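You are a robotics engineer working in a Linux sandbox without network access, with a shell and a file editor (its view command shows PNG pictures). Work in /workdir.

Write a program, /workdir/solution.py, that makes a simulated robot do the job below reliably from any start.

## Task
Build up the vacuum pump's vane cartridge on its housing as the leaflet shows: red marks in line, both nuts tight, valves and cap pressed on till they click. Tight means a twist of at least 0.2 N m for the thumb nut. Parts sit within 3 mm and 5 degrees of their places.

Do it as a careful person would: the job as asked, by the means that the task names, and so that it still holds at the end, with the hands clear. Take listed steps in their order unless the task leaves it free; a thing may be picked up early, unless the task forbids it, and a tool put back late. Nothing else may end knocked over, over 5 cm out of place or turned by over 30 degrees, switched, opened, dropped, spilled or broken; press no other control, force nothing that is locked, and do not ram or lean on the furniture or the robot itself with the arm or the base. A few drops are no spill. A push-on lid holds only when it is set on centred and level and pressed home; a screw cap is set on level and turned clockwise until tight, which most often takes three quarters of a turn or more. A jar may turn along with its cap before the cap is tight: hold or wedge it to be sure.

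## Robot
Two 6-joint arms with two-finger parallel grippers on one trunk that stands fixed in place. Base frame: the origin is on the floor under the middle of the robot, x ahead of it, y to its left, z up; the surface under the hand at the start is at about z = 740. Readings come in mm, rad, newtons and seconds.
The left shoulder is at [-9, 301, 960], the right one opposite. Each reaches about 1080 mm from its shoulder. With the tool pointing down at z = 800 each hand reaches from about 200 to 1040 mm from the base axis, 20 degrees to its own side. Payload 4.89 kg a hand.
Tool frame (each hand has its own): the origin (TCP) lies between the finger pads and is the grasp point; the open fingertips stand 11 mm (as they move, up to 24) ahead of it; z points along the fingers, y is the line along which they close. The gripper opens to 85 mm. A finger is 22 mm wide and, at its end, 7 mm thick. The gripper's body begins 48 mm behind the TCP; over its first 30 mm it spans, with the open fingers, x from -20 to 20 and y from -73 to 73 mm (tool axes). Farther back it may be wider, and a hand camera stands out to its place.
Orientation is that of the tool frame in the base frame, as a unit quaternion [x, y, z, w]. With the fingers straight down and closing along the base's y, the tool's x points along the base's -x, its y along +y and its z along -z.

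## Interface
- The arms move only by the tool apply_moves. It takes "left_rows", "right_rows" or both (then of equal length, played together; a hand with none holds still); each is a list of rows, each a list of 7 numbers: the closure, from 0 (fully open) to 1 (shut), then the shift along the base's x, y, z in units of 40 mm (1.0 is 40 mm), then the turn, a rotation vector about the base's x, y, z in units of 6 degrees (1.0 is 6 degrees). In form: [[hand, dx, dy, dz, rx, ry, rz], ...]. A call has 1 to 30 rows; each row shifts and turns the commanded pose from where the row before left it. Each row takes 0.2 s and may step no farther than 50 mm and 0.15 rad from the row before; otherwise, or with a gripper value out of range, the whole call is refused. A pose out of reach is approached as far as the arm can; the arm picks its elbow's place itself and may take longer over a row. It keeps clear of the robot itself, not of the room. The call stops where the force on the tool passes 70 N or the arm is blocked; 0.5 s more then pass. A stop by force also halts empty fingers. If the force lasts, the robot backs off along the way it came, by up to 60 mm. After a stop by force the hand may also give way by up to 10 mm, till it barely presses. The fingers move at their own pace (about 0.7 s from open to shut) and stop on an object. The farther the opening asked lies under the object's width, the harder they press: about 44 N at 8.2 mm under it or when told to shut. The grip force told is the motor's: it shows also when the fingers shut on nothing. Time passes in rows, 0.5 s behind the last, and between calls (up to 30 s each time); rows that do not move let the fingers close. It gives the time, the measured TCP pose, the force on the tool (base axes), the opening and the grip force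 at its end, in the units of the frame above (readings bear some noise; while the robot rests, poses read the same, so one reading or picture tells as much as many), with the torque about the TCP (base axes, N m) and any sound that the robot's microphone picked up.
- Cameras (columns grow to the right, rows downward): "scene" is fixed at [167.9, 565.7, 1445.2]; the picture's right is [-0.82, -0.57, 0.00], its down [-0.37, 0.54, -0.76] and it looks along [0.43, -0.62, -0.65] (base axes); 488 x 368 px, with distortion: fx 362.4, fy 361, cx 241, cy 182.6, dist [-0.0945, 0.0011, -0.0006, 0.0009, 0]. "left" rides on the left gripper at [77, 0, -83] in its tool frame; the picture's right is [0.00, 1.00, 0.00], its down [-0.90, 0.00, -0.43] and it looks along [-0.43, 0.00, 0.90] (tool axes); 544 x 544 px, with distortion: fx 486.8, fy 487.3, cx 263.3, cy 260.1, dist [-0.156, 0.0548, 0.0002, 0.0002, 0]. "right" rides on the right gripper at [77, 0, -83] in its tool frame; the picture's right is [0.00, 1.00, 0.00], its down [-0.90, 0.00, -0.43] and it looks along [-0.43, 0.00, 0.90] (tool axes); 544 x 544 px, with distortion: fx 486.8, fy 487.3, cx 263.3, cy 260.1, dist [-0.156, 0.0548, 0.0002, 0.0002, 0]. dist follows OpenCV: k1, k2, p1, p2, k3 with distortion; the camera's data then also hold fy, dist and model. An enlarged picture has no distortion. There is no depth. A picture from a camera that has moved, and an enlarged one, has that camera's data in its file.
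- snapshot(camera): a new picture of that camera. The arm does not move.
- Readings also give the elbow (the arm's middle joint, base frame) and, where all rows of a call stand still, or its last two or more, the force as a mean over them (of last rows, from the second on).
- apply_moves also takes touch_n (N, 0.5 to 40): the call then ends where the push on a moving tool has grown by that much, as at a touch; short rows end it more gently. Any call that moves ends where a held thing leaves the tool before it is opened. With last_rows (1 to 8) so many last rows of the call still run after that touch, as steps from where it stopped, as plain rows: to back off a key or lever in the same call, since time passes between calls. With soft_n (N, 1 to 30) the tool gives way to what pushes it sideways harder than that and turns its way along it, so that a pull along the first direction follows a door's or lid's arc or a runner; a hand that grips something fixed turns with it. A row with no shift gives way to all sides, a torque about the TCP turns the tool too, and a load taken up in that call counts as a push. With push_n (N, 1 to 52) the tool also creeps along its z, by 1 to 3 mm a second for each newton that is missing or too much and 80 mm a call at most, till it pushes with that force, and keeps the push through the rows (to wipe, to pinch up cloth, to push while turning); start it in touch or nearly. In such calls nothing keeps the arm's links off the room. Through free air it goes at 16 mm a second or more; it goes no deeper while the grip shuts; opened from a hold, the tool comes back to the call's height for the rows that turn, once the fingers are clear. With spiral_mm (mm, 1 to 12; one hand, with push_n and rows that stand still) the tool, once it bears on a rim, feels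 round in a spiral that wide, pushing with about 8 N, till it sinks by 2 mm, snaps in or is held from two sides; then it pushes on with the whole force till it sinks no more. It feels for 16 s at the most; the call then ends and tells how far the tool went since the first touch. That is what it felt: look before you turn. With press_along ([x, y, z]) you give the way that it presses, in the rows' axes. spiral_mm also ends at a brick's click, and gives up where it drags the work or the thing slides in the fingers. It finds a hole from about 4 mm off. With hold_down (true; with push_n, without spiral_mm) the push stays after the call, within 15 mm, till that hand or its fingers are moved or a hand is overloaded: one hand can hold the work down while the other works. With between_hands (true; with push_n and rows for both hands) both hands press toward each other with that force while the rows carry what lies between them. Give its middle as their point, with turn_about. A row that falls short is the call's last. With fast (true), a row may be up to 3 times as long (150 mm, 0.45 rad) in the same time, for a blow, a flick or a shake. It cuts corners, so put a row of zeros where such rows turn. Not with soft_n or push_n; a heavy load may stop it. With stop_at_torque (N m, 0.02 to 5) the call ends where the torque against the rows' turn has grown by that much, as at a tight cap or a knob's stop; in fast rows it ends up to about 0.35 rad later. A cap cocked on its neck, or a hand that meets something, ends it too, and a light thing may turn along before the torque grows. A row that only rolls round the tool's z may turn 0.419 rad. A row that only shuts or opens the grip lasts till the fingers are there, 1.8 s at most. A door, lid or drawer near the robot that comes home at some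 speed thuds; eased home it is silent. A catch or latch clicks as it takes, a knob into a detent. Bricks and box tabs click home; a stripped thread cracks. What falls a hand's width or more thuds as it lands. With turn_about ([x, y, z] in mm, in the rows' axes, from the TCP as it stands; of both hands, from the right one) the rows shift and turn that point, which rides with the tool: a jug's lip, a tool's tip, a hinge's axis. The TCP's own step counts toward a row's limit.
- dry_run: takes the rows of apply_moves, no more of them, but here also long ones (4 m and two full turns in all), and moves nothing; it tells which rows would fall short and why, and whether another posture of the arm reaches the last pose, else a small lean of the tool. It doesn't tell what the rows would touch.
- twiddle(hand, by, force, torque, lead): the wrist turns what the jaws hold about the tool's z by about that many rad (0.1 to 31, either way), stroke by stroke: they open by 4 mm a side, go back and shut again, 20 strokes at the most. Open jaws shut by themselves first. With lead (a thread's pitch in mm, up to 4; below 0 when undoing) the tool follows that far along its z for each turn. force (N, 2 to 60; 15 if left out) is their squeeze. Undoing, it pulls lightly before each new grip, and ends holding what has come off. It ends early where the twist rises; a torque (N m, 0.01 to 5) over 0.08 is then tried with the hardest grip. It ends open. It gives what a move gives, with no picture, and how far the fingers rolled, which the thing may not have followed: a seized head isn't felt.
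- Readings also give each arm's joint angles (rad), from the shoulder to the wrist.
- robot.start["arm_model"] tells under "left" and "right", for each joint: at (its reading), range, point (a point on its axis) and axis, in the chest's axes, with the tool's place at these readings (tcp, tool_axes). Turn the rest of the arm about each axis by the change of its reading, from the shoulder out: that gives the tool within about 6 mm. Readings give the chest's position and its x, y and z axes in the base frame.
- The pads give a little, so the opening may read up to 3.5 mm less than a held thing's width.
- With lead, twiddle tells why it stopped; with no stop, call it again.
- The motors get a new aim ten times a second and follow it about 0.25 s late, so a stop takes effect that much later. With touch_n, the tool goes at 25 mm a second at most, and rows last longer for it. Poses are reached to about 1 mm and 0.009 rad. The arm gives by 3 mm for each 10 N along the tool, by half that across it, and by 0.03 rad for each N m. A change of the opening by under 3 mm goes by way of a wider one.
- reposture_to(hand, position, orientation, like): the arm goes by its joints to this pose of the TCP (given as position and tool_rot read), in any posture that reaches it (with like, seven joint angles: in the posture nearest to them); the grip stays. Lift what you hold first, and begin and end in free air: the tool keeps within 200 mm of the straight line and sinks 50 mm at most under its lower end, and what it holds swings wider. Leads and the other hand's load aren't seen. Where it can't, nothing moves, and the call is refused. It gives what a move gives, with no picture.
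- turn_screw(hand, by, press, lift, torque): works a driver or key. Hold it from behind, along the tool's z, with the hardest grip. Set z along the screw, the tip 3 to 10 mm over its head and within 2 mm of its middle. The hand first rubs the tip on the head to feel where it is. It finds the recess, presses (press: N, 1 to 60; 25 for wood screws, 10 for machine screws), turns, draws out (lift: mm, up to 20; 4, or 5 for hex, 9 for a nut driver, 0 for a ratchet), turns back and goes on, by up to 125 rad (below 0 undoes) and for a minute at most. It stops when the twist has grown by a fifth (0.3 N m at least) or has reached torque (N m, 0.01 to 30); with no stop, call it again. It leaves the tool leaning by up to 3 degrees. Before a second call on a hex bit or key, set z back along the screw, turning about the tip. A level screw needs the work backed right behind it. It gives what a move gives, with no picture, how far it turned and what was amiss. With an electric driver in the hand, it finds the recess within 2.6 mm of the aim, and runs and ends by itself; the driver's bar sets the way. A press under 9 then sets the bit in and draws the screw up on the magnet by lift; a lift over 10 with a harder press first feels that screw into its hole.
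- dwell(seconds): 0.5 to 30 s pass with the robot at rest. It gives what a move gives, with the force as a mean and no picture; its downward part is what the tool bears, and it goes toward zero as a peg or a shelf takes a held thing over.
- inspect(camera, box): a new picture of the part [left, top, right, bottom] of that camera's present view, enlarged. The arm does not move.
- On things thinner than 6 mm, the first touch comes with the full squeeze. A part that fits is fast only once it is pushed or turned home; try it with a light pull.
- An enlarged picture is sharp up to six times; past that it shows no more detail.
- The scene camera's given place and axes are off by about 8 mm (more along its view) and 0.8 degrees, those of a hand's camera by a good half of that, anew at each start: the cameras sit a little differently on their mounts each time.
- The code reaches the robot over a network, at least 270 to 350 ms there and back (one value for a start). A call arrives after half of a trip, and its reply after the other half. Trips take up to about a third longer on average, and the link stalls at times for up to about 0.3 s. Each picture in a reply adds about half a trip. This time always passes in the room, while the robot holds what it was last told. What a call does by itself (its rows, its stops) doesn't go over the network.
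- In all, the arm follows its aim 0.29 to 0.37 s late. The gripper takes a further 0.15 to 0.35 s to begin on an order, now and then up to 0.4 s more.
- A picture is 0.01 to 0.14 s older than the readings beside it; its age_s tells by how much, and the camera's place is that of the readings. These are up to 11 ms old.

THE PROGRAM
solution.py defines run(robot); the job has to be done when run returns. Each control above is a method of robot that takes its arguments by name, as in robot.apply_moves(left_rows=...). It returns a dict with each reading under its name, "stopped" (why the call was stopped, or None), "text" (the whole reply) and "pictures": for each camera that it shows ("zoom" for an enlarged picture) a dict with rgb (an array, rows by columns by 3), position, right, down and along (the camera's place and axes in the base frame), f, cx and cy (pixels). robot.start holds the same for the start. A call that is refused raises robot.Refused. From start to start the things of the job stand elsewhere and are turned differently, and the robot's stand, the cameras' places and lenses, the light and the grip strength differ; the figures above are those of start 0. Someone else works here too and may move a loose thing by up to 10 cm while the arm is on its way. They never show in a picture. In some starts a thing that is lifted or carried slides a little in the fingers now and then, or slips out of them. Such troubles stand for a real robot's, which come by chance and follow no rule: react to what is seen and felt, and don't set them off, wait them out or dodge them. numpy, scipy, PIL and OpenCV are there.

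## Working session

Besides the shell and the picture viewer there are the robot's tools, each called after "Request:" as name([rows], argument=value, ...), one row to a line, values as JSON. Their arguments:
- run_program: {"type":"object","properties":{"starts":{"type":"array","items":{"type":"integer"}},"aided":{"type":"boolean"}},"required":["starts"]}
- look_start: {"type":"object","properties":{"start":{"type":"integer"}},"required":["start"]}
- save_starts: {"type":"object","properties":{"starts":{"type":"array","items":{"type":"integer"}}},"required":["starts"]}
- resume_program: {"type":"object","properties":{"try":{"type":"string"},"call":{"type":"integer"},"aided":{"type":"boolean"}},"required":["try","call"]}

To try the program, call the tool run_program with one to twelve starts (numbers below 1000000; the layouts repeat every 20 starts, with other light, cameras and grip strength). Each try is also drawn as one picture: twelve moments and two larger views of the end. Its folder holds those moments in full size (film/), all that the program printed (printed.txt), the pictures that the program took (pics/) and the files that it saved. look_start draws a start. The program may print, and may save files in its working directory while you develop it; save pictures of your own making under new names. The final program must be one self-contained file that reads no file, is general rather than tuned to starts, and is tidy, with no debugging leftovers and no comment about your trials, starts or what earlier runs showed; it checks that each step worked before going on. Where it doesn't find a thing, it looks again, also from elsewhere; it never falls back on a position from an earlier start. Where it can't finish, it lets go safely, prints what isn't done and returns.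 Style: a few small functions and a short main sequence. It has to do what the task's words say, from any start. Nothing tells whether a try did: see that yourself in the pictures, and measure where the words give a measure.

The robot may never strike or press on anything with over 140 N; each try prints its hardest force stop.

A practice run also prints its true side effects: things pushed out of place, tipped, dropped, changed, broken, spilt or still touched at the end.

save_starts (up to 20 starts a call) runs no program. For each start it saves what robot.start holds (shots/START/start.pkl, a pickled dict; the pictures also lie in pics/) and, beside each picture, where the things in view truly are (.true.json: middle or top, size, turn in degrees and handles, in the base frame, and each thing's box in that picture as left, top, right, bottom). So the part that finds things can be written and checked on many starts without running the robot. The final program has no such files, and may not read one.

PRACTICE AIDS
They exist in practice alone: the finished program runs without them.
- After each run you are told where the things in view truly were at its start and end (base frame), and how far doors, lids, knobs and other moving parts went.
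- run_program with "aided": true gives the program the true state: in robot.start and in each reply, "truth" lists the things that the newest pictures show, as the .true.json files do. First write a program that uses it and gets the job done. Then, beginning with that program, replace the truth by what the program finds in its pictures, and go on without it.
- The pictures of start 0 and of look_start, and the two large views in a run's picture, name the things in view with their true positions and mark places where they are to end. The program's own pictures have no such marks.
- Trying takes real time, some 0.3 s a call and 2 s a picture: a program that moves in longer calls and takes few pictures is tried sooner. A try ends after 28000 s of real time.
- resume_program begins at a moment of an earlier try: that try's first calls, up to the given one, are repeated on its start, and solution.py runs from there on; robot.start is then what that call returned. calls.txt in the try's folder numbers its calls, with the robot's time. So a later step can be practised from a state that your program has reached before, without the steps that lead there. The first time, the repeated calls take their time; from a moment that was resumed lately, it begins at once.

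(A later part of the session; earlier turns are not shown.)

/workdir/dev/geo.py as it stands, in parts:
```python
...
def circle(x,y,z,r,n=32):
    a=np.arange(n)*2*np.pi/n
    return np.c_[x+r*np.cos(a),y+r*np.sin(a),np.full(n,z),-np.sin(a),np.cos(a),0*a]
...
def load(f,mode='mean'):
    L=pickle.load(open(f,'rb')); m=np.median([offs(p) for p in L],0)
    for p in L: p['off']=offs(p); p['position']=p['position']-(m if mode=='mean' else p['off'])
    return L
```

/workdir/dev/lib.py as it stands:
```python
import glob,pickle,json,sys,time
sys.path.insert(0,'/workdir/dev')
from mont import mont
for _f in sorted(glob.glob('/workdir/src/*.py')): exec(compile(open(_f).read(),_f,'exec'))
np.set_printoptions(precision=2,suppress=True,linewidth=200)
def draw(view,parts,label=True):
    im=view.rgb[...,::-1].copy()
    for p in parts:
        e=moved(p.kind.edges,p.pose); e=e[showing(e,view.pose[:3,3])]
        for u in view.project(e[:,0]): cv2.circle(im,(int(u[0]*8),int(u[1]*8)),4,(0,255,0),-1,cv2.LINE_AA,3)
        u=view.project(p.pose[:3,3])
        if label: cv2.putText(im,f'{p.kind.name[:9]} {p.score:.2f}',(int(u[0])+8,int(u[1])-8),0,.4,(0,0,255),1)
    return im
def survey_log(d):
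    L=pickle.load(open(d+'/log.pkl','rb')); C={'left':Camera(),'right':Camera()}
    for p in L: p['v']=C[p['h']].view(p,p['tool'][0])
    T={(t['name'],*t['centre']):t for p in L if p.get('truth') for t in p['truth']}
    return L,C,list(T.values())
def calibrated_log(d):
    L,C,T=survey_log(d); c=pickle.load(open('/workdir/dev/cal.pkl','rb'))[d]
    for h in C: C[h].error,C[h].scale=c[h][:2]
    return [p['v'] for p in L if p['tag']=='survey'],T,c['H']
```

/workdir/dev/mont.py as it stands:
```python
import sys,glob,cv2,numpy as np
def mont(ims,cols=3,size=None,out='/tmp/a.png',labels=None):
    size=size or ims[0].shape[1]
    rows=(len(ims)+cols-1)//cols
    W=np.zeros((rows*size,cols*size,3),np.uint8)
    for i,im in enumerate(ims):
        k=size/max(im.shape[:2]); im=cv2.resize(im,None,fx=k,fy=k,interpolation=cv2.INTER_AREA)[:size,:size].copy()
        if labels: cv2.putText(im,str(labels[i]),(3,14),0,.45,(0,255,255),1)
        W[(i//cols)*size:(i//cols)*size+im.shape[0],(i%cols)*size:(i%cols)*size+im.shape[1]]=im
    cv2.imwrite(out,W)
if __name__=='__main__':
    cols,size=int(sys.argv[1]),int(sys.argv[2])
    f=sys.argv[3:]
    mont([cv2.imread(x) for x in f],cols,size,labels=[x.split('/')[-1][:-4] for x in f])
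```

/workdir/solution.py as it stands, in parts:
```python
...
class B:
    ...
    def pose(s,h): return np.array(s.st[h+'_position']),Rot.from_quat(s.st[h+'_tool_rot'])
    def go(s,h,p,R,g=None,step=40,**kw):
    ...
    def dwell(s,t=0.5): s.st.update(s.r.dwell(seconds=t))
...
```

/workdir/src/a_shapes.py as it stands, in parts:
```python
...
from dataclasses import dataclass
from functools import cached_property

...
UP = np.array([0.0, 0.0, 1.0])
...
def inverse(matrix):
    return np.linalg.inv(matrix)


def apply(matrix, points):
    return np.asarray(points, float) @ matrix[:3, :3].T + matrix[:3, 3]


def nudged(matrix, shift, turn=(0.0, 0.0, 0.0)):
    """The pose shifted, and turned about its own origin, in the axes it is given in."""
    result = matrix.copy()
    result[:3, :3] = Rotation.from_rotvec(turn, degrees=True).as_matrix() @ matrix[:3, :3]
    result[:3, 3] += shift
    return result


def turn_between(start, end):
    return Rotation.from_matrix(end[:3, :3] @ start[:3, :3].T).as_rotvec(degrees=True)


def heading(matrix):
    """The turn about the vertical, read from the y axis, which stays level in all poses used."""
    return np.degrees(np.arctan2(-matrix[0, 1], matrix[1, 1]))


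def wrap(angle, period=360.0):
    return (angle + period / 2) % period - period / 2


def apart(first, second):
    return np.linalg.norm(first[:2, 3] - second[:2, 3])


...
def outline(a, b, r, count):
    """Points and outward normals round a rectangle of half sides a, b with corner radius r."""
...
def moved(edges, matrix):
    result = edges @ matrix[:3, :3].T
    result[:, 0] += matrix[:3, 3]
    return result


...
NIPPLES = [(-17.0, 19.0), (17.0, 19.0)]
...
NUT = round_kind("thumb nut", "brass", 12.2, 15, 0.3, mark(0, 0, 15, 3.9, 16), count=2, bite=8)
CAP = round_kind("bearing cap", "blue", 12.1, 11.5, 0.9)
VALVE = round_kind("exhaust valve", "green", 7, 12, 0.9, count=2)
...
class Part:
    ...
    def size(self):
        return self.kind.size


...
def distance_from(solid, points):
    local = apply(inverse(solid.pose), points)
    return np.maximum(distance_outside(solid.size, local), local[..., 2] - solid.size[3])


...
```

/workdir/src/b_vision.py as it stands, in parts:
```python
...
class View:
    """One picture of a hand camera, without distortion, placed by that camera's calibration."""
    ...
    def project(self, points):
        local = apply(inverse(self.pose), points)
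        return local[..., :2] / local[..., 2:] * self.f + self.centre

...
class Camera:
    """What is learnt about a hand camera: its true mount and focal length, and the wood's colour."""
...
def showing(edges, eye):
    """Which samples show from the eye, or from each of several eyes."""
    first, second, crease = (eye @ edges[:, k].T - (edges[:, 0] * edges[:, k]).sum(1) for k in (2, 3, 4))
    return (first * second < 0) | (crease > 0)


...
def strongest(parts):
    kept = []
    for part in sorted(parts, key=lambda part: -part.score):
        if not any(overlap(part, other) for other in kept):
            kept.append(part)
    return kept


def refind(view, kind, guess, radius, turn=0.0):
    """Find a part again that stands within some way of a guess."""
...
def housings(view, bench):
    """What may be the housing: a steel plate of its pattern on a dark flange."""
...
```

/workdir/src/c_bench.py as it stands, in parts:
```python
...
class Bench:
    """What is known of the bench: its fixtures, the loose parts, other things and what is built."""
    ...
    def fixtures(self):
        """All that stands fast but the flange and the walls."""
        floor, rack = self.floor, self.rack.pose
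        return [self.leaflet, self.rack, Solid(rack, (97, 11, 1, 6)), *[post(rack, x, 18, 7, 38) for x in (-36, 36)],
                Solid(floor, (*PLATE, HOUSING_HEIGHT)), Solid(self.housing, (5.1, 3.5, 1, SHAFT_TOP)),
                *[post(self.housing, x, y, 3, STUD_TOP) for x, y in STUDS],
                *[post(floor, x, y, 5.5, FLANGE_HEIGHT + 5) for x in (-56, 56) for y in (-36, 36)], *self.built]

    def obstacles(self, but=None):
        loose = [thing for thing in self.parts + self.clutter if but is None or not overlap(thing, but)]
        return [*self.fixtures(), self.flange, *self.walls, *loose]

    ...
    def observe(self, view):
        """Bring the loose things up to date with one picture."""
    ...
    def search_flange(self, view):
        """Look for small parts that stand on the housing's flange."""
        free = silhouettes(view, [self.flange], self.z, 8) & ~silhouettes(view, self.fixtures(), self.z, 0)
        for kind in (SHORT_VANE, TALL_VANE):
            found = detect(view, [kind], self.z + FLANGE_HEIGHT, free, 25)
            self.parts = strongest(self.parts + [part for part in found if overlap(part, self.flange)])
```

```bash
cd /workdir; cat > src/d_arm.py <<'E'


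# ---------------------------------------------------------------- the arms

DOWN = pose(pitch=180)
FULL_OPENING = 85.3
WRIST_BACK, WRIST_INSET, WRIST_LINK, FOREARM_OFFSET, ARM_REACH = 242.0, 134.0, 100.0, 127.0, 822.0


def tip_ahead(opening):
    """How far the fingertips stand ahead of the TCP; they swing on links as they close."""
    return np.sqrt(57.5 ** 2 - (37 - (FULL_OPENING - opening) / 2) ** 2) - 33.3


def raised(matrix, height):
    return nudged(matrix, height * UP)


def aimed(point, distance, yaw, pitch, aside=0.0):
    """The tool pose from which the camera looks at a point."""
    return pose(*point, yaw, pitch) @ DOWN @ pose(pitch=-25.5) @ pose(0, aside, -distance, yaw=90) @ inverse(MOUNT)


class Arm:
    def __init__(self, robot, side):
        self.robot, self.side, self.camera = robot, side, Camera()
        self.outward = 1 if side == "left" else -1
        self.base = np.add(robot.start["arm_model"][side]["point"][0], robot.start["chest position"])
        self.rest = pose(450, 370 * self.outward, 1080) @ DOWN
        self.opening, self.housing = FULL_OPENING, None
        self.note(robot.start)

    def note(self, reply):
        self.tool = pose(*reply[self.side + "_position"])
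        self.tool[:3, :3] = Rotation.from_quat(reply[self.side + "_tool_rot"]).as_matrix()
        self.width, self.force = reply[self.side + "_width"], np.array(reply[self.side + "_wrist_force"])
        return reply

    def wrist(self, tool):
        """The wrist's centre, and the level direction in which the arm then points."""
        centre = apply(tool, -WRIST_BACK * UP)
        x, y, _ = centre - self.base
        angle = np.arctan2(y, x) + self.outward * np.arcsin(min(1, WRIST_INSET / np.hypot(x, y)))
        return centre, np.array([np.cos(angle), np.sin(angle), 0])

    def twist(self, tool):
        """How far the last joint is turned from its middle."""
        _, (x, y, _) = self.wrist(tool)
        return wrap(heading(tool) - np.degrees(np.arctan2(y, x)))

    def reaches(self, tool):
        centre, ahead = self.wrist(tool)
        span = np.hypot((centre - self.base) @ ahead - WRIST_LINK, centre[2] - self.base[2])
        return 140 < span < ARM_REACH and abs(self.twist(tool)) < 160

    def joints(self, tool):
        """The middles of the three housings at the end of the forearm."""
        centre, ahead = self.wrist(tool)
        inner = centre - WRIST_LINK * ahead
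        return np.array([centre, inner, inner + self.outward * FOREARM_OFFSET * np.cross(UP, ahead)])

    def rows(self, start, end, pace):
        """Rows along a straight line, turning the way round that the wrist can go."""
        turn = self.twist(end) - self.twist(start)
        turn += wrap(heading(end) - heading(start) - turn)
        lean = turn_between(start, pose(yaw=-turn) @ end)
        shift = end[:3, 3] - start[:3, 3]
        count = int(max(np.linalg.norm(shift) / pace, (abs(turn) + np.linalg.norm(lean)) / 8)) + 1
        poses = [pose(yaw=turn * k / count) @ nudged(start, 0, lean * k / count) for k in range(count + 1)]
        return [[*shift / count / 40, *turn_between(a, b) / 6] for a, b in zip(poses, poses[1:])]

    def play(self, rows, **options):
        rows = [[float(v) for v in (1 - self.opening / FULL_OPENING, *row)] for row in rows]
        for first in range(0, len(rows), 30):
            reply = self.note(self.robot.apply_moves(**{self.side + "_rows": rows[first:first + 30]}, **options))
            if reply["stopped"]:
                break
        return reply

    def move(self, *poses, pace=45.0, **options):
        """Go through poses, with a pause at each corner so that it is not cut."""
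        rows = []
        for start, end in zip((self.tool, *poses), poses):
            if not rows or not np.allclose(start, end, atol=0.01):
                rows += [[0] * 6] * bool(rows) + self.rows(start, end, pace)
        return self.play(rows, **options)

    def lower(self, depth, touch):
        """Go straight down till the depth is reached or the push has grown by touch newtons."""
        count = int(depth / 5) + 1
        return self.play([[0, 0, -depth / count / 40, 0, 0, 0]] * count, touch_n=touch)

    def grip(self, opening):
        self.opening = float(np.clip(opening, 0, FULL_OPENING))
        return self.play([[0] * 6])

    def pause(self):
        return self.note(self.robot.dwell(seconds=0.5))

    def settle(self, tool, point, tolerance=0.35):
        """Correct the pose till a point of the tool's frame stands over its place."""
        for _ in range(4):
            self.pause()
            error = apply(tool, point) - apply(self.tool, point)
            turn = turn_between(self.tool, tool)
            if np.hypot(*error[:2]) < tolerance and np.linalg.norm(turn) < 0.6:
                break
            self.move(tool if np.linalg.norm(turn) > 0.4 else nudged(self.tool, error))

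    def snapshot(self):
        return self.camera.view(self.robot.snapshot(camera=self.side)["pictures"][self.side], self.tool[:3, 3])

    def close_up(self, point, radius):
        """An enlarged picture of what lies within a radius of a point."""
        lens = self.robot.start["pictures"][self.side]
        local = apply(inverse(self.tool @ MOUNT @ self.camera.error), point)
        flat = local[:2] / local[2]
        half = np.clip(lens["f"] * radius / local[2], 46, 270)
        middle = flat * (1 + lens["dist"][0] * flat @ flat) * lens["f"] + [lens["cx"], lens["cy"]]
        middle = np.clip(middle, half, len(lens["rgb"]) - half)
        reply = self.robot.inspect(camera=self.side, box=[float(v) for v in (*middle - half, *middle + half)])
        return self.camera.view(reply["pictures"]["zoom"], self.tool[:3, 3])
E
cat > src/e_plan.py <<'E'


# ---------------------------------------------------------------- planning grips

def box_points(xs, ys, zs, spacing):
    """Points on the leading face and the two x faces of a box in the tool's frame."""
    x, y, z = (np.linspace(*ends, int(abs(ends[1] - ends[0]) / step) + 2)
               for ends, step in ((xs, spacing), (ys, spacing), (zs, 2 * spacing)))
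    return np.vstack([np.dstack(np.meshgrid(*axes)).reshape(-1, 3, order="C") if False else
                      np.stack(np.meshgrid(*axes), -1).reshape(-1, 3) for axes in ((x, y, zs[:1]), (xs, y, z))])


def hand_points(held, opened):
    """The room that the hand takes as its fingers go from one opening to a wider one."""
    tip, inner, outer = tip_ahead(held), held / 2, opened / 2
    spread = 65 + 12 * opened / FULL_OPENING
    finger = np.vstack([box_points((-11, 11), (inner, outer + 7), (tip, tip - 7), 3),
                        box_points((-11, 11), (inner, outer + 12.5), (tip - 6, tip - 41), 4),
                        box_points((-15, 15), (inner, outer + 33), (tip - 41, tip - 60), 4),
                        box_points((-17.5, 17.5), (min(inner, 9), spread), (tip - 63, -51), 5),
                        box_points((-20, 20), (0, spread), (-51, -106), 10)])
    barrel = [outline(r, r, r, 20)[0] + z * UP for r, z in ((38, -106), (45, -140), (48, -190))]
    return np.vstack([finger, finger * [1, -1, 1], *barrel, box_points((40, 100), (-18, 18), (-87, -125), 12),
                      box_points((-55, -30), (-18, 18), (-86, -125), 12)])


def clearance(arm, tool, points, solids):
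    """The least distance of the hand and the forearm's end from any of the solids."""
    points, joints = apply(tool, points), arm.joints(tool)
    near = [solid for solid in solids if distance_from(solid, apply(tool, -20 * UP)) < 110]
    tall = [solid for solid in solids if solid.size[3] > 150]
    return min([distance_from(solid, points).min() for solid in near]
               + [distance_from(solid, joints).min() - 62 for solid in tall])


@dataclass
class Grip:
    """A way to hold a part: the part's pose in the tool's frame, and the fingers' opening round it."""
    kind: Kind
    pose: np.ndarray
    opened: float
    square: bool = True

    @property
    def width(self):
        return 2 * self.kind.size[1]

    def points(self, opened=None):
        return hand_points(self.width - 2, opened or self.opened)

    def tool(self, place):
        return place @ inverse(self.pose)


def grip_of(kind, yaw, shift, lean, gap):
    width = 2 * kind.size[1]
    dip = 11 * np.sin(np.radians(abs(lean)))
    tips = pose(yaw=yaw) @ pose(shift, 0, max(kind.height - kind.bite, dip + 2), pitch=lean) @ DOWN
    return Grip(kind, inverse(tips @ pose(z=-tip_ahead(width - 2))), width + gap, lean == 0)


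def turns_of(period, step=15):
    return np.arange(0, 360, period or step)


def best_setting(arm, grip, place, solids):
    """Of the ways round that a held part may go to its place, the one with the most room."""
    points, options = grip.points(grip.width + RELEASE_GAP), []
    for turn in turns_of(grip.kind.period, 10):
        tool = grip.tool(place @ pose(yaw=turn))
        if arm.reaches(tool) and arm.reaches(raised(tool, 100)):
            room = clearance(arm, tool, points, solids)
            options.append((min(room, 3) - 0.004 * abs(arm.twist(tool)), room, tool))
    return max(options, key=lambda option: option[0], default=(-99, -99, None))[1:]


RELEASE_GAP = 5.0


def best_grip(arm, part, solids, place=None, place_solids=()):
    """The roomiest grip on a part; with a place given, an upright one that has room there too."""
    kind, best, best_worth = part.kind, None, -np.inf
    is_round = kind.size[1] == kind.size[2]
    shifts = np.arange(-9, 10) * (2 if kind.size[0] > 20 else 0.75 if is_round else 1)
    leans = (0,) if place is not None else (0, -12, 12, -22, 22, -30, 30)
    options = [(0.2 * abs(shift) + 0.15 * abs(lean) + 0.25 * (13 - gap), shift, lean, gap)
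               for shift in shifts for lean in leans for gap in (13, 8, 5)
               if not (kind is NUT and place is not None and shift) and not (lean and shift % 3)]
    settings = {}
    for cost, shift, lean, gap in sorted(options):
        if 10 - cost < best_worth + 0.5:
            break
        points = grip_of(kind, 0, 0, 0, gap).points()
        for yaw in turns_of(0 if is_round else 180):
            grip = grip_of(kind, yaw, shift, lean, gap)
            tool, key = grip.tool(part.pose), (shift, yaw if kind.period else 0)
            if not (arm.reaches(tool) and arm.reaches(raised(tool, 130))):
                continue
            if key not in settings:
                settings[key] = 3 if place is None else best_setting(arm, grip, place, place_solids)[0]
            room = clearance(arm, tool, points, solids) if settings[key] > 0.2 else 0
            worth = min(room, 5) + 2 * min(settings[key], 2.5) - cost - 0.004 * abs(arm.twist(tool))
            if room > 1.2 and worth > best_worth:
                best, best_worth = grip, worth
    return best
E
sed -i 's/np.dstack(np.meshgrid(\*axes)).reshape(-1, 3, order="C") if False else$/XX/' src/e_plan.py
python3 - <<'E'
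p='/workdir/src/e_plan.py'; s=open(p).read()
s=s.replace('''np.vstack([XX
                      np.stack(np.meshgrid''','''np.vstack([np.stack(np.meshgrid''')
open(p,'w').write(s)
E
cat > src/f_job.py <<'E'


# ---------------------------------------------------------------- the job

@dataclass
class Step:
    """One part's place in the housing's frame; heights count from the housing's top."""
    kind: Kind
    x: float
    y: float
    z: float
    entry: float        # the height at which the part first meets what guides it
    early: float = 0.0  # how far above its seat it is let go, to slide home by itself
    finish: str = ""


STEPS = [
    Step(SEAL, 0, 0, -8, SHAFT_TOP, early=5.5),
    Step(TALL_ROTOR, 0, 0, 0, SHAFT_TOP),
    Step(TALL_STATOR, 0, 0, 0, STUD_TOP),
    *[Step(TALL_VANE, x, 0, 0, 24, early=7.5) for x in (-14.4, 14.4)],
    Step(MIDDLE_PLATE, 0, 0, 24, STUD_TOP),
    Step(SHORT_ROTOR, 0, 0, 34, SHAFT_TOP),
    Step(SHORT_STATOR, 0, 0, 34, STUD_TOP),
    *[Step(SHORT_VANE, x, 0, 34, 50, early=7.5) for x in (-14.4, 14.4)],
    Step(COVER, 0, 0, 50, STUD_TOP),
    *[Step(DOWEL, x, y, -10, 62) for x, y in DOWEL_HOLES],
    *[Step(COLLAR, x, y, 62, STUD_TOP) for x, y in STUDS],
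    *[Step(NUT, x, y, 72, STUD_TOP, finish="screw") for x, y in STUDS],
    *[Step(VALVE, x, y, 62, 68.3, finish="click") for x, y in NIPPLES],
    Step(CAP, 0, 0, 62, 67, finish="click"),
]

SURVEY = {"right": [(450, -170, 0, 10), (450, -370, -10, 10), (450, -370, -65, 0), (600, -370, -45, 0),
                    (730, -340, -15, 0), (610, -220, 0, 10), (760, -170, 0, 10), (760, -20, 0, 10)],
          "left": [(450, 250, 0, 10), (450, 40, 0, 10), (600, 90, 0, 10), (600, 280, 0, 10), (730, 210, 10, 0)]}


class Trouble(Exception):
    """A step went wrong in a way that calls for a fresh look."""


class Job:
    def __init__(self, robot):
        self.arms = [Arm(robot, "right"), Arm(robot, "left")]
        self.bench, self.busy, self.grip = None, None, None

    # ---- getting about

    def use(self, arm):
        """Send the other arm to its rest before this one works."""
        if self.busy not in (None, arm):
            self.park(self.busy)
        self.busy = arm

    def park(self, arm):
        arm.opening = FULL_OPENING if self.bench is None else arm.opening
        self.travel(arm, arm.rest)

    def above(self, tool):
        """The pose over this one at which the hand and its load clear the studs."""
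        hang = 25 if self.grip is None else max(25, self.grip.pose[2, 3])
        return raised(tool, max(0, self.bench.housing[2, 3] + STUD_TOP + 14 + hang - tool[2, 3]))

    def refuge(self, tool):
        """The nearest pose at which the hand may turn, clear of the leaflet and the wall."""
        x, y, z = tool[:3, 3]
        limit = self.bench.housing[0, 3] + 40 + 0.5 * (z - 900)
        return nudged(tool, [min(0, limit - x), max(0, self.bench.walls[1].pose[1, 3] + 320 - y), 0])

    def travel(self, arm, goal):
        if self.bench is None:
            return arm.move(goal)
        start, end = self.above(arm.tool), self.above(goal)
        if apart(start, end) < 15 and np.linalg.norm(turn_between(start, end)) < 10:
            return arm.move(goal)
        return arm.move(start, self.refuge(start), self.refuge(end), end, goal)

    # ---- looking

    def survey(self, arm):
        self.use(arm)
        arm.opening, views = FULL_OPENING, []
        for x, y, yaw, pitch in SURVEY[arm.side]:
            self.travel(arm, pose(x, y, 1080, yaw, pitch) @ DOWN)
            views.append(arm.snapshot())
        return views

    def calibrate(self, arm, guess):
        """Look at the housing from several sides, to learn its pose and the camera's mount."""
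        self.use(arm)
        point, views = guess[:3, 3], []
        ahead = -arm.twist(pose(*point) @ DOWN)
        level = [pose(*point + 130 * UP, ahead + turn) @ DOWN for turn in (-80, 80)]
        for tool in (aimed(point, 250, ahead, 12), level[0], aimed(point, 250, ahead, -20, 55),
                     aimed(point, 250, ahead, -20, -55), level[1]):
            arm.move(tool)
            arm.pause()
            views.append(arm.close_up(point + 10 * UP, 85))
        found = calibrate(views, guess)
        arm.housing = found.pose
        say(arm.side, "housing", found.pose[:3, 3], heading(found.pose), found.score)
        return views

    def explore(self):
        right, left = self.arms
        left.move(left.rest)
        views = self.survey(right)
        guess = max((part for view in views for part in housings(view, 740)), key=lambda part: part.score)
        close = self.calibrate(right, guess.pose)
        views += self.survey(left)
        close += self.calibrate(left, right.housing)
        self.bench = bench = Bench(right.housing, views)
        bench.parts += [Part(DOWEL, bench.rack.pose @ pose(x, 18, 12.4)) for x in (-36, 36)]
        bench.parts += [Part(TALL_VANE, bench.rack.pose @ pose(x, -18, 12)) for x in (-54, -18)]
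        for view in views + close:
            bench.observe(view)
        for view in close:
            bench.search_flange(view)

    # ---- handling

    def place_of(self, arm, step):
        return arm.housing @ pose(step.x, step.y, step.z + step.early)

    def plan(self, part, step):
        """An arm and a grip for a part: one that serves its place, else any that lifts it."""
        solids = self.bench.obstacles(but=part)
        arms = sorted(self.arms, key=lambda arm: np.linalg.norm(part.pose[:3, 3] - arm.base) + 130 * (arm.side == "left"))
        for direct in (True, False):
            for arm in arms:
                grip = best_grip(arm, part, solids, self.place_of(arm, step) if direct else None, self.bench.fixtures())
                if grip:
                    return arm, grip, direct
        raise Trouble(f"no room to grip the {part.kind.name}")

    def candidate(self, kind):
        parts = [part for part in self.bench.parts if part.kind is kind]
        if not parts:
            raise Trouble(f"no {kind.name} is in sight")
        return max(parts, key=lambda part: part.score)

    def pick(self, step):
        bench = self.bench
        part = self.candidate(step.kind)
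        arm, grip, direct = self.plan(part, step)
        self.use(arm)
        arm.opening = FULL_OPENING
        self.travel(arm, self.above(grip.tool(part.pose)))
        bench.observe(arm.snapshot())
        part = min((other for other in bench.parts if other.kind is step.kind), key=lambda other: apart(other.pose, part.pose))
        arm, grip, direct = self.plan(part, step)
        self.use(arm)
        arm.opening = grip.opened
        ready = raised(grip.tool(part.pose), step.kind.bite + 25)
        self.travel(arm, ready)
        arm.pause()
        view = arm.close_up(apply(part.pose, part.kind.height * 0.7 * UP), part.size[0] + 16)
        seen = refind(view, part.kind, part.pose, 3, 4 if part.kind.period else 0)
        say("pick", part.kind.name, arm.side, direct, part.pose[:3, 3], seen.pose[:3, 3] - part.pose[:3, 3], seen.score, grip.opened, grip.pose[:3, 3], view=view, parts=[seen])
        tool = grip.tool(seen.pose)
        arm.settle(raised(tool, step.kind.bite + 4), [0, 0, 24], 0.5)
        reply = arm.lower(arm.tool[2, 3] - tool[2, 3], 5)
        if reply["stopped"]:
            raise Trouble("the fingers met something")
        arm.grip(grip.width - 10)
        arm.pause()
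        held = inverse(arm.tool) @ seen.pose
        say("gripped", arm.width, held[:3, 3] - grip.pose[:3, 3], arm.force)
        held[1, 3] = 0
        if step.kind.size[1] != step.kind.size[2]:
            held[:3, :3] = grip.pose[:3, :3]
        self.grip = Grip(step.kind, held, grip.opened)
        bench.parts.remove(part)
        return arm

    def check_grip(self, arm):
        grip = self.grip
        view = arm.close_up(apply(arm.tool @ grip.pose, grip.kind.height / 2 * UP), max(grip.kind.size[0], grip.kind.height / 3) + 14)
        seen = fit([view], grip.kind, view.tool @ grip.pose, (2, 0.3, 2, 0.5, 3, 0.7), 2, view.tool)
        held = inverse(view.tool) @ seen.pose
        say("in hand", arm.width, held[:3, 3] - grip.pose[:3, 3], turn_between(grip.pose, held), seen.score, view=view, parts=[seen])

    def put(self, arm, step):
        grip, place = self.grip, self.place_of(arm, step)
        room, tool = best_setting(arm, grip, place, self.bench.fixtures())
        depth = step.entry + 4 - step.z - step.early
        reply = self.travel(arm, raised(tool, depth))
        say("travelled", room, heading(tool), reply["stopped"], arm.width)
        arm.settle(raised(tool, depth), grip.pose[:3, 3])
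        self.check_grip(arm)
        say("off by", apply(arm.tool, grip.pose[:3, 3]) - raised(place, depth)[:3, 3], turn_between(tool, arm.tool))
        for touch in (8, 14):
            reply = arm.lower(arm.tool[2, 3] - tool[2, 3] + (0 if step.early else 2), touch)
            left = arm.tool[2, 3] - tool[2, 3]
            say("lowered", left, arm.force, bool(reply["stopped"]), sounds(reply))
            if left < 1.5:
                break
        if step.finish == "click":
            reply = arm.lower(12, 35)
            say("pressed", arm.tool[2, 3] - tool[2, 3], arm.force, sounds(reply))
        if step.finish == "screw":
            for _ in range(3):
                reply = arm.note(arm.robot.twiddle(hand=arm.side, by=31, force=15, torque=0.4, lead=1.0))
                say("twiddled", arm.tool[2, 3] - tool[2, 3], reply["text"])
                if reply["stopped"]:
                    break
        arm.grip(grip.width + RELEASE_GAP)
        self.grip = None
        arm.move(self.above(arm.tool))
        seat = arm.housing @ pose(step.x, step.y, step.z)
        view = arm.close_up(apply(seat, step.kind.height * UP), max(step.kind.size[0] + 14, 30))
        seen = fit([view], step.kind, seat, (1, 1, 2, 0, 0, 2 if step.kind.period else 0), 2, seat)
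        say("seated", (inverse(seat) @ seen.pose)[:3, 3], turn_between(seat, seen.pose), seen.score, view=view, parts=[seen])
        self.bench.built.append(Part(step.kind, seat))


def run(robot):
    job = Job(robot)
    job.explore()
    for step in STEPS:
        job.put(job.pick(step), step)
    job.park(job.busy)
E
cat > dev/debug.py <<'E'


# ---- dev only
import pickle, time, re, traceback
np.set_printoptions(precision=2, suppress=True, linewidth=200)
_N = [0]
_CALLS = [0]
def sounds(reply):
    return [v for k, v in reply.items() if "sound" in k or "heard" in k] or re.findall(r"[^\n]*(?:sound|click|thud|heard)[^\n]*", reply["text"])
def say(*words, view=None, parts=()):
    tag = ""
    if view is not None:
        _N[0] += 1; tag = f"[v{_N[0]}]"
        im = view.rgb[..., ::-1].copy()
        for p in parts:
            e = moved(p.kind.edges, p.pose); e = e[showing(e, view.pose[:3, 3])]
            for u in view.project(e[:, 0]):
                if abs(u).max() < 2000: cv2.circle(im, (int(u[0] * 8), int(u[1] * 8)), 8, (0, 255, 0), -1, cv2.LINE_AA, 3)
        cv2.imwrite(f"v{_N[0]:03d}.jpg", im)
        pickle.dump((words[0], view.picture, view.camera.error, view.camera.scale, view.camera.offset, view.camera.wood, [(p.kind.name, p.pose, p.score) for p in parts]), open(f"v{_N[0]:03d}.pkl", "wb"))
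    print(f"c{_CALLS[0]}", *[f"{w:.2f}" if isinstance(w, float) else w for w in words], tag, flush=True)
_view_init = View.__init__
def _init(self, picture, camera):
    _view_init(self, picture, camera); self.picture = dict(picture)
View.__init__ = _init
class _Spy:
    def __init__(s, robot): s.r = robot; s.start = robot.start; s.Refused = robot.Refused
    def __getattr__(s, name):
        def call(**a):
            _CALLS[0] += 1
            r = getattr(s.r, name)(**a)
            if (r.get("stopped") and "as much as was asked" not in r["stopped"]) or (name == "apply_moves" and sounds(r)): say("  !", name, r.get("stopped"), sounds(r))
            if r.get("truth"): s.truth = r["truth"]
            return r
        return call
_run = run
def run(robot):
    t = time.process_time()
    try: _run(_Spy(robot))
    except Exception: traceback.print_exc(file=__import__("sys").stdout)
    say("cpu", time.process_time() - t)
E
cat > build.sh <<'E'
#!/bin/sh
cd /workdir; cat src/*.py > solution.py; [ "$1" = final ] || cat dev/debug.py >> solution.py; python3 -c "exec(open('solution.py').read())"
E
chmod +x build.sh; ./build.sh
cat > dev/t_plan.py <<'E'
exec(open('/workdir/dev/lib.py').read())
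import multiprocessing as mp
class R: pass
KINDS={k.name:k for f in FAMILIES for k in f}
def one(d):
    V,T,H=calibrated_log(d)
    r=R(); r.start=pickle.load(open(f'shots/{d.split("start")[1]}/start.pkl','rb'))
    j=Job(r); j.bench=b=Bench(H,V)
    for a in j.arms: a.housing=H
    for v in V: b.observe(v)
    b.parts=[p for p in b.parts if p.kind in (NUT,CAP,VALVE,SEAL) and p.score>.55]; b.clutter=[c for c in b.clutter if c.pose[1,3]>360]
    b.parts=strongest(b.parts+[Part(KINDS.get(t['name'],DOWEL),pose(*t['centre'][:2],t['foot_top_z'][0],t['yaw'])) for t in T])
    s=d[9:]+': '; t0=time.time()
    for st in STEPS:
        try:
            p=j.candidate(st.kind); b.parts.remove(p)
            a,g,direct=j.plan(p,st); t=g.tool(p.pose)
            room=clearance(a,t,g.points(),b.obstacles(p)); room2=best_setting(a,g,j.place_of(a,st),b.fixtures())[0]
            if not direct or room<3 or room2<1 or d.endswith('t1'): s+=f"{st.kind.name} {a.side[0]} {'' if direct else 'VIA'} x{g.pose[0,3]:.0f} {room:.1f}/{room2:.1f}; "
        except Trouble as e: s+=str(e).upper()+'; '
        b.built.append(Part(st.kind,H@pose(st.x,st.y,st.z)))
    return s+f' t={time.time()-t0:.0f}'
with mp.Pool(2) as P:
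    for s in P.map(one,sorted(glob.glob('runs/00[78]_*'))): print(s)
E
export OMP_NUM_THREADS=1 OPENBLAS_NUM_THREADS=1; time python3 dev/t_plan.py
```

```text
start1: shaft seal r  x0 27.9/1.0; tall rotor l  x0 26.7/9.1; tall stator r  x0 21.8/10.3; tall vane r  x4 2.4/0.7; tall vane r  x-4 2.4/0.7; middle plate r  x0 42.0/2.0; short rotor l  x0 59.8/4.8; short stator l  x0 276.4/4.0; short vane r  x3 34.6/1.1; short vane r  x-8 3.1/0.7; end cover r  x0 16.2/2.0; dowel pin r  x0 31.0/2.0; dowel pin r  x0 48.0/2.0; spacer collar l  x0 370.0/3.0; spacer collar r  x0 16.6/3.0; thumb nut r  x0 65.6/7.0; thumb nut r  x0 52.7/5.0; exhaust valve r  x0 5.4/3.3; exhaust valve r  x0 12.6/3.3; bearing cap r VIA x0 56.5/-1.0;  t=38
start2: tall vane r  x4 2.4/0.7; tall vane r  x-4 2.4/0.7; short vane r VIA x-5 3.7/-3.0; bearing cap r VIA x0 88.8/-1.0;  t=39
start3: tall vane r  x4 2.4/0.7; tall vane r  x-4 2.4/0.7; bearing cap r VIA x-4 5.0/-2.3;  t=52
start4: tall stator l VIA x2 43.1/-99.0; tall vane r  x4 2.4/0.7; tall vane r  x-4 2.4/0.7; NO ROOM TO GRIP THE MIDDLE PLATE; NO ROOM TO GRIP THE SHORT VANE; spacer collar r VIA x1 6.1/2.0; thumb nut r VIA x-1 5.9/5.0; bearing cap r VIA x0 81.7/-2.4;  t=51
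start10: tall vane r  x4 2.4/0.7; tall vane r  x-4 2.4/0.7; spacer collar r  x-7 1.8/3.0; exhaust valve r  x0 2.2/3.3; NO BEARING CAP IS IN SIGHT;  t=47
start11: tall vane r  x4 2.4/0.7; tall vane r  x4 2.4/0.7; short vane r VIA x5 4.9/-3.0; thumb nut r VIA x1 9.9/5.8; bearing cap r VIA x0 48.9/-2.4;  t=46
start12: tall vane r  x4 2.4/0.7; tall vane r  x-4 2.4/0.7; short vane r VIA x-5 1.2/-3.0; bearing cap r VIA x0 328.4/-1.0;  t=34
start13: tall vane r  x4 2.4/0.7; tall vane r  x-4 2.4/0.7; NO ROOM TO GRIP THE SHORT VANE; exhaust valve r VIA x1 10.8/3.7; bearing cap r VIA x0 15.1/-2.4;  t=57
start14: tall vane r  x-4 2.4/0.7; tall vane r  x4 2.4/0.7; short vane r  x8 3.3/0.7; bearing cap r VIA x0 20.6/-1.0;  t=44
start15: tall vane r  x4 2.4/0.7; tall vane r  x-4 2.4/0.7; NO ROOM TO GRIP THE SHORT VANE; exhaust valve r  x1 1.5/4.0; bearing cap r VIA x0 63.4/-1.0;  t=65
start16: tall vane r  x4 2.4/0.7; tall vane r  x-4 2.4/0.7; bearing cap r VIA x0 117.0/-1.0;  t=25
start5: tall vane r  x4 2.4/0.7; tall vane r  x-4 2.4/0.7; short vane r VIA x2 24.9/-1.5; bearing cap r VIA x0 45.9/-2.4;  t=33
start6: tall vane r  x4 2.4/0.7; tall vane r  x-4 2.4/0.7; short vane r  x8 1.2/0.7; bearing cap r VIA x0 121.3/-1.0;  t=37
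start7: tall vane r  x-4 2.4/0.7; tall vane r  x4 2.4/0.7; thumb nut r VIA x1 6.2/5.6; bearing cap r VIA x0 13.0/-2.4;  t=53
start8: tall vane r  x4 2.4/0.7; tall vane r  x-4 2.4/0.7; short rotor r  x0 3.0/0.6; bearing cap r VIA x1 9.6/-1.9;  t=52
start9: tall vane r  x4 2.4/0.7; tall vane r  x-4 2.4/0.7; short vane r VIA x-7 3.5/-2.0; bearing cap r VIA x0 10.7/-2.4;  t=34
real	9m7.721s
user	16m45.776s
sys	0m7.232s
```

```bash
cd /workdir; python3 - <<'E'
p='src/e_plan.py'; s=open(p).read()
s=s[:s.index('def clearance(')]+'''def clearances(arm, tools, points, solids):
    """How much room the hand and the forearm's end have at poses of one height, up to 6 mm."""
    points, joints = np.array([apply(tool, points) for tool in tools]), np.array([arm.joints(tool) for tool in tools])
    room = np.full(len(tools), 6.0)
    for solid in solids:
        if solid.size[3] > 150:
            room = np.minimum(room, distance_from(solid, joints).min(1) - 62)
        low = points[0, :, 2] < solid.pose[2, 3] + solid.size[3] + 6 if solid.size[3] < 150 else slice(None)
        if distance_from(solid, apply(tools[0], -20 * UP)) < 150:
            room = np.minimum(room, distance_from(solid, points[:, low]).min(1, initial=6.0))
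    return room


@dataclass
class Grip:
    """A way to hold a part: its pose in the tool's frame, its width, and the opening round it."""
    kind: Kind
    pose: np.ndarray
    width: float
    opened: float

    def tool(self, place):
        return place @ inverse(self.pose)

    def points(self, gap):
        return hand_points(self.width - 2, self.width + gap)


def grip_of(kind, yaw, shift, gap, lean, bite):
    a, b, r, height = kind.size
    width = 2 * (a if yaw % 180 == 90 else b)
    tips = pose(yaw=yaw) @ pose(shift, 0, max(height - bite, 2 + 11 * np.sin(np.radians(abs(lean)))), pitch=lean)
    return Grip(kind, inverse(tips @ DOWN @ pose(z=-tip_ahead(width - 2))), width, width + gap)


def in_reach(arm, tool):
    return arm.reaches(tool) and arm.reaches(raised(tool, max(0, 915 - tool[2, 3])))


def best_setting(arm, grip, place, solids, period):
    """Of the ways round that a held part may go to a place, the roomiest: its room and tool pose."""
    tools = [grip.tool(place @ pose(yaw=turn)) for turn in np.arange(0, 360, period or 10)]
    tools = [tool for tool in tools if in_reach(arm, tool)]
    if not tools:
        return -np.inf, None
    room = clearances(arm, tools, grip.points(RELEASE_GAP), solids)
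    best = np.argmax(np.minimum(room, 3) - [0.004 * abs(arm.twist(tool)) for tool in tools])
    return room[best], tools[best]


def grip_styles(kind, direct):
    """Ways to hold a kind, as (cost, yaws, shift, gap, lean, bite); direct ones can go to its place."""
    a, b, r, _ = kind.size
    reach = 7 if r == b else 9 if a < 20 else 18 if direct else 36
    shifts = [0] if kind is NUT and direct else np.linspace(-reach, reach, 19 if direct else 7)
    sides_ = [range(0, 360, 15)] if r == b else [(0, 180)] if direct or a > 20 else [(0, 180), (90, 270)]
    leans, bites = ([0], [kind.bite]) if direct else ([0, -12, 12, -22, 22, -30, 30], [kind.bite, 3.0])
    return sorted(((1.8 * abs(shift) / reach + 0.1 * abs(lean) + 0.25 * (13 - gap) + 2 * (bite < kind.bite),
                    yaws, shift, gap, lean, bite) for yaws in sides_ for shift in shifts for gap in (13, 8, 5)
                   for lean in leans for bite in bites), key=lambda style: style[0])


def best_grip(arm, part, solids, place=None, place_solids=()):
    """The roomiest grip on a part; with a place given, one that has room there too."""
    kind, best, best_worth, settings = part.kind, None, -np.inf, {}
    for cost, yaws, shift, gap, lean, bite in grip_styles(kind, place is not None):
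        if 10 - cost < best_worth + 0.5:
            break
        grips = [grip_of(kind, yaw, shift, gap, lean, bite) for yaw in yaws]
        grips = [grip for grip in grips if in_reach(arm, grip.tool(part.pose))]
        if not grips:
            continue
        tools = [grip.tool(part.pose) for grip in grips]
        for grip, tool, room in zip(grips, tools, clearances(arm, tools, grips[0].points(gap), solids)):
            key = (shift, round(heading(grip.pose)) if kind.period else 0)
            if room > 1.2 and key not in settings:
                settings[key] = 3 if place is None else best_setting(arm, grip, place, place_solids, kind.period)[0]
            if room > 1.2 and settings[key] > 0.2:
                worth = min(room, 5) + 2 * min(settings[key], 2.5) - cost - 0.004 * abs(arm.twist(tool))
                if worth > best_worth:
                    best, best_worth = grip, worth
    return best
'''
s=s.replace("def box_points(","RELEASE_GAP = 5.0\n\n\ndef box_points(")
s=s.replace("def hand_points(","@cache\ndef hand_points(")
open(p,'w').write(s)
p='src/a_shapes.py'; s=open(p).read()
s=s.replace("from functools import cached_property","from functools import cache, cached_property")
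open(p,'w').write(s)
p='src/f_job.py'; s=open(p).read()
s=s.replace('''    *[Step(VALVE, x, y, 62, 68.3, finish="click") for x, y in NIPPLES],
    Step(CAP, 0, 0, 62, 67, finish="click"),
''','''    Step(CAP, 0, 0, 62, 67, finish="click"),
    *[Step(VALVE, x, y, 62, 68.3, finish="click") for x, y in NIPPLES],
''')
s=s.replace("Grip(step.kind, held, grip.opened)","Grip(step.kind, held, grip.width, grip.opened)")
s=s.replace("best_setting(arm, grip, place, self.bench.fixtures())","best_setting(arm, grip, place, self.bench.fixtures(), step.kind.period)")
open(p,'w').write(s)
p='dev/t_plan.py'; s=open(p).read()
s=s.replace("room=clearance(a,t,g.points(),b.obstacles(p)); room2=best_setting(a,g,j.place_of(a,st),b.fixtures())[0]","room=clearances(a,[t],g.points(g.opened-g.width),b.obstacles(p))[0]; room2=best_setting(a,g,j.place_of(a,st),b.fixtures(),st.kind.period)[0]")
s=s.replace("if not direct or room<3 or room2<1 or d.endswith('t1')","if not direct or room<2.3 or room2<.6 or (d.endswith('t1') and st.z>60)")
s=s.replace("sorted(glob.glob('runs/00[78]_*'))","[glob.glob(f'runs/00[78]_start{k}')[0] for k in sys.argv[1:]]")
open(p,'w').write(s)
E
./build.sh; export OMP_NUM_THREADS=1 OPENBLAS_NUM_THREADS=1; time python3 dev/t_plan.py 1 4 13 15
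```

```text
start1: spacer collar l  x0 6.0/3.0; spacer collar r  x0 6.0/3.0; thumb nut r  x0 6.0/6.0; thumb nut r  x0 6.0/5.0; bearing cap r  x0 6.0/4.0; exhaust valve r  x7 6.0/2.8; exhaust valve r  x7 5.8/1.3;  t=13
start4: tall stator l VIA x-24 6.0/-inf; middle plate r VIA x-36 5.2/2.0; short vane r VIA x-9 5.3/-2.8; spacer collar r VIA x1 6.0/2.0; thumb nut r VIA x-5 5.9/5.0;  t=13
start13: short vane r VIA x7 5.1/-2.6; exhaust valve r VIA x1 6.0/-3.1;  t=15
start15: short vane r VIA x-9 4.3/-2.8; exhaust valve r  x7 2.2/2.8;  t=24
real	1m33.422s
user	2m32.223s
sys	0m4.342s
```

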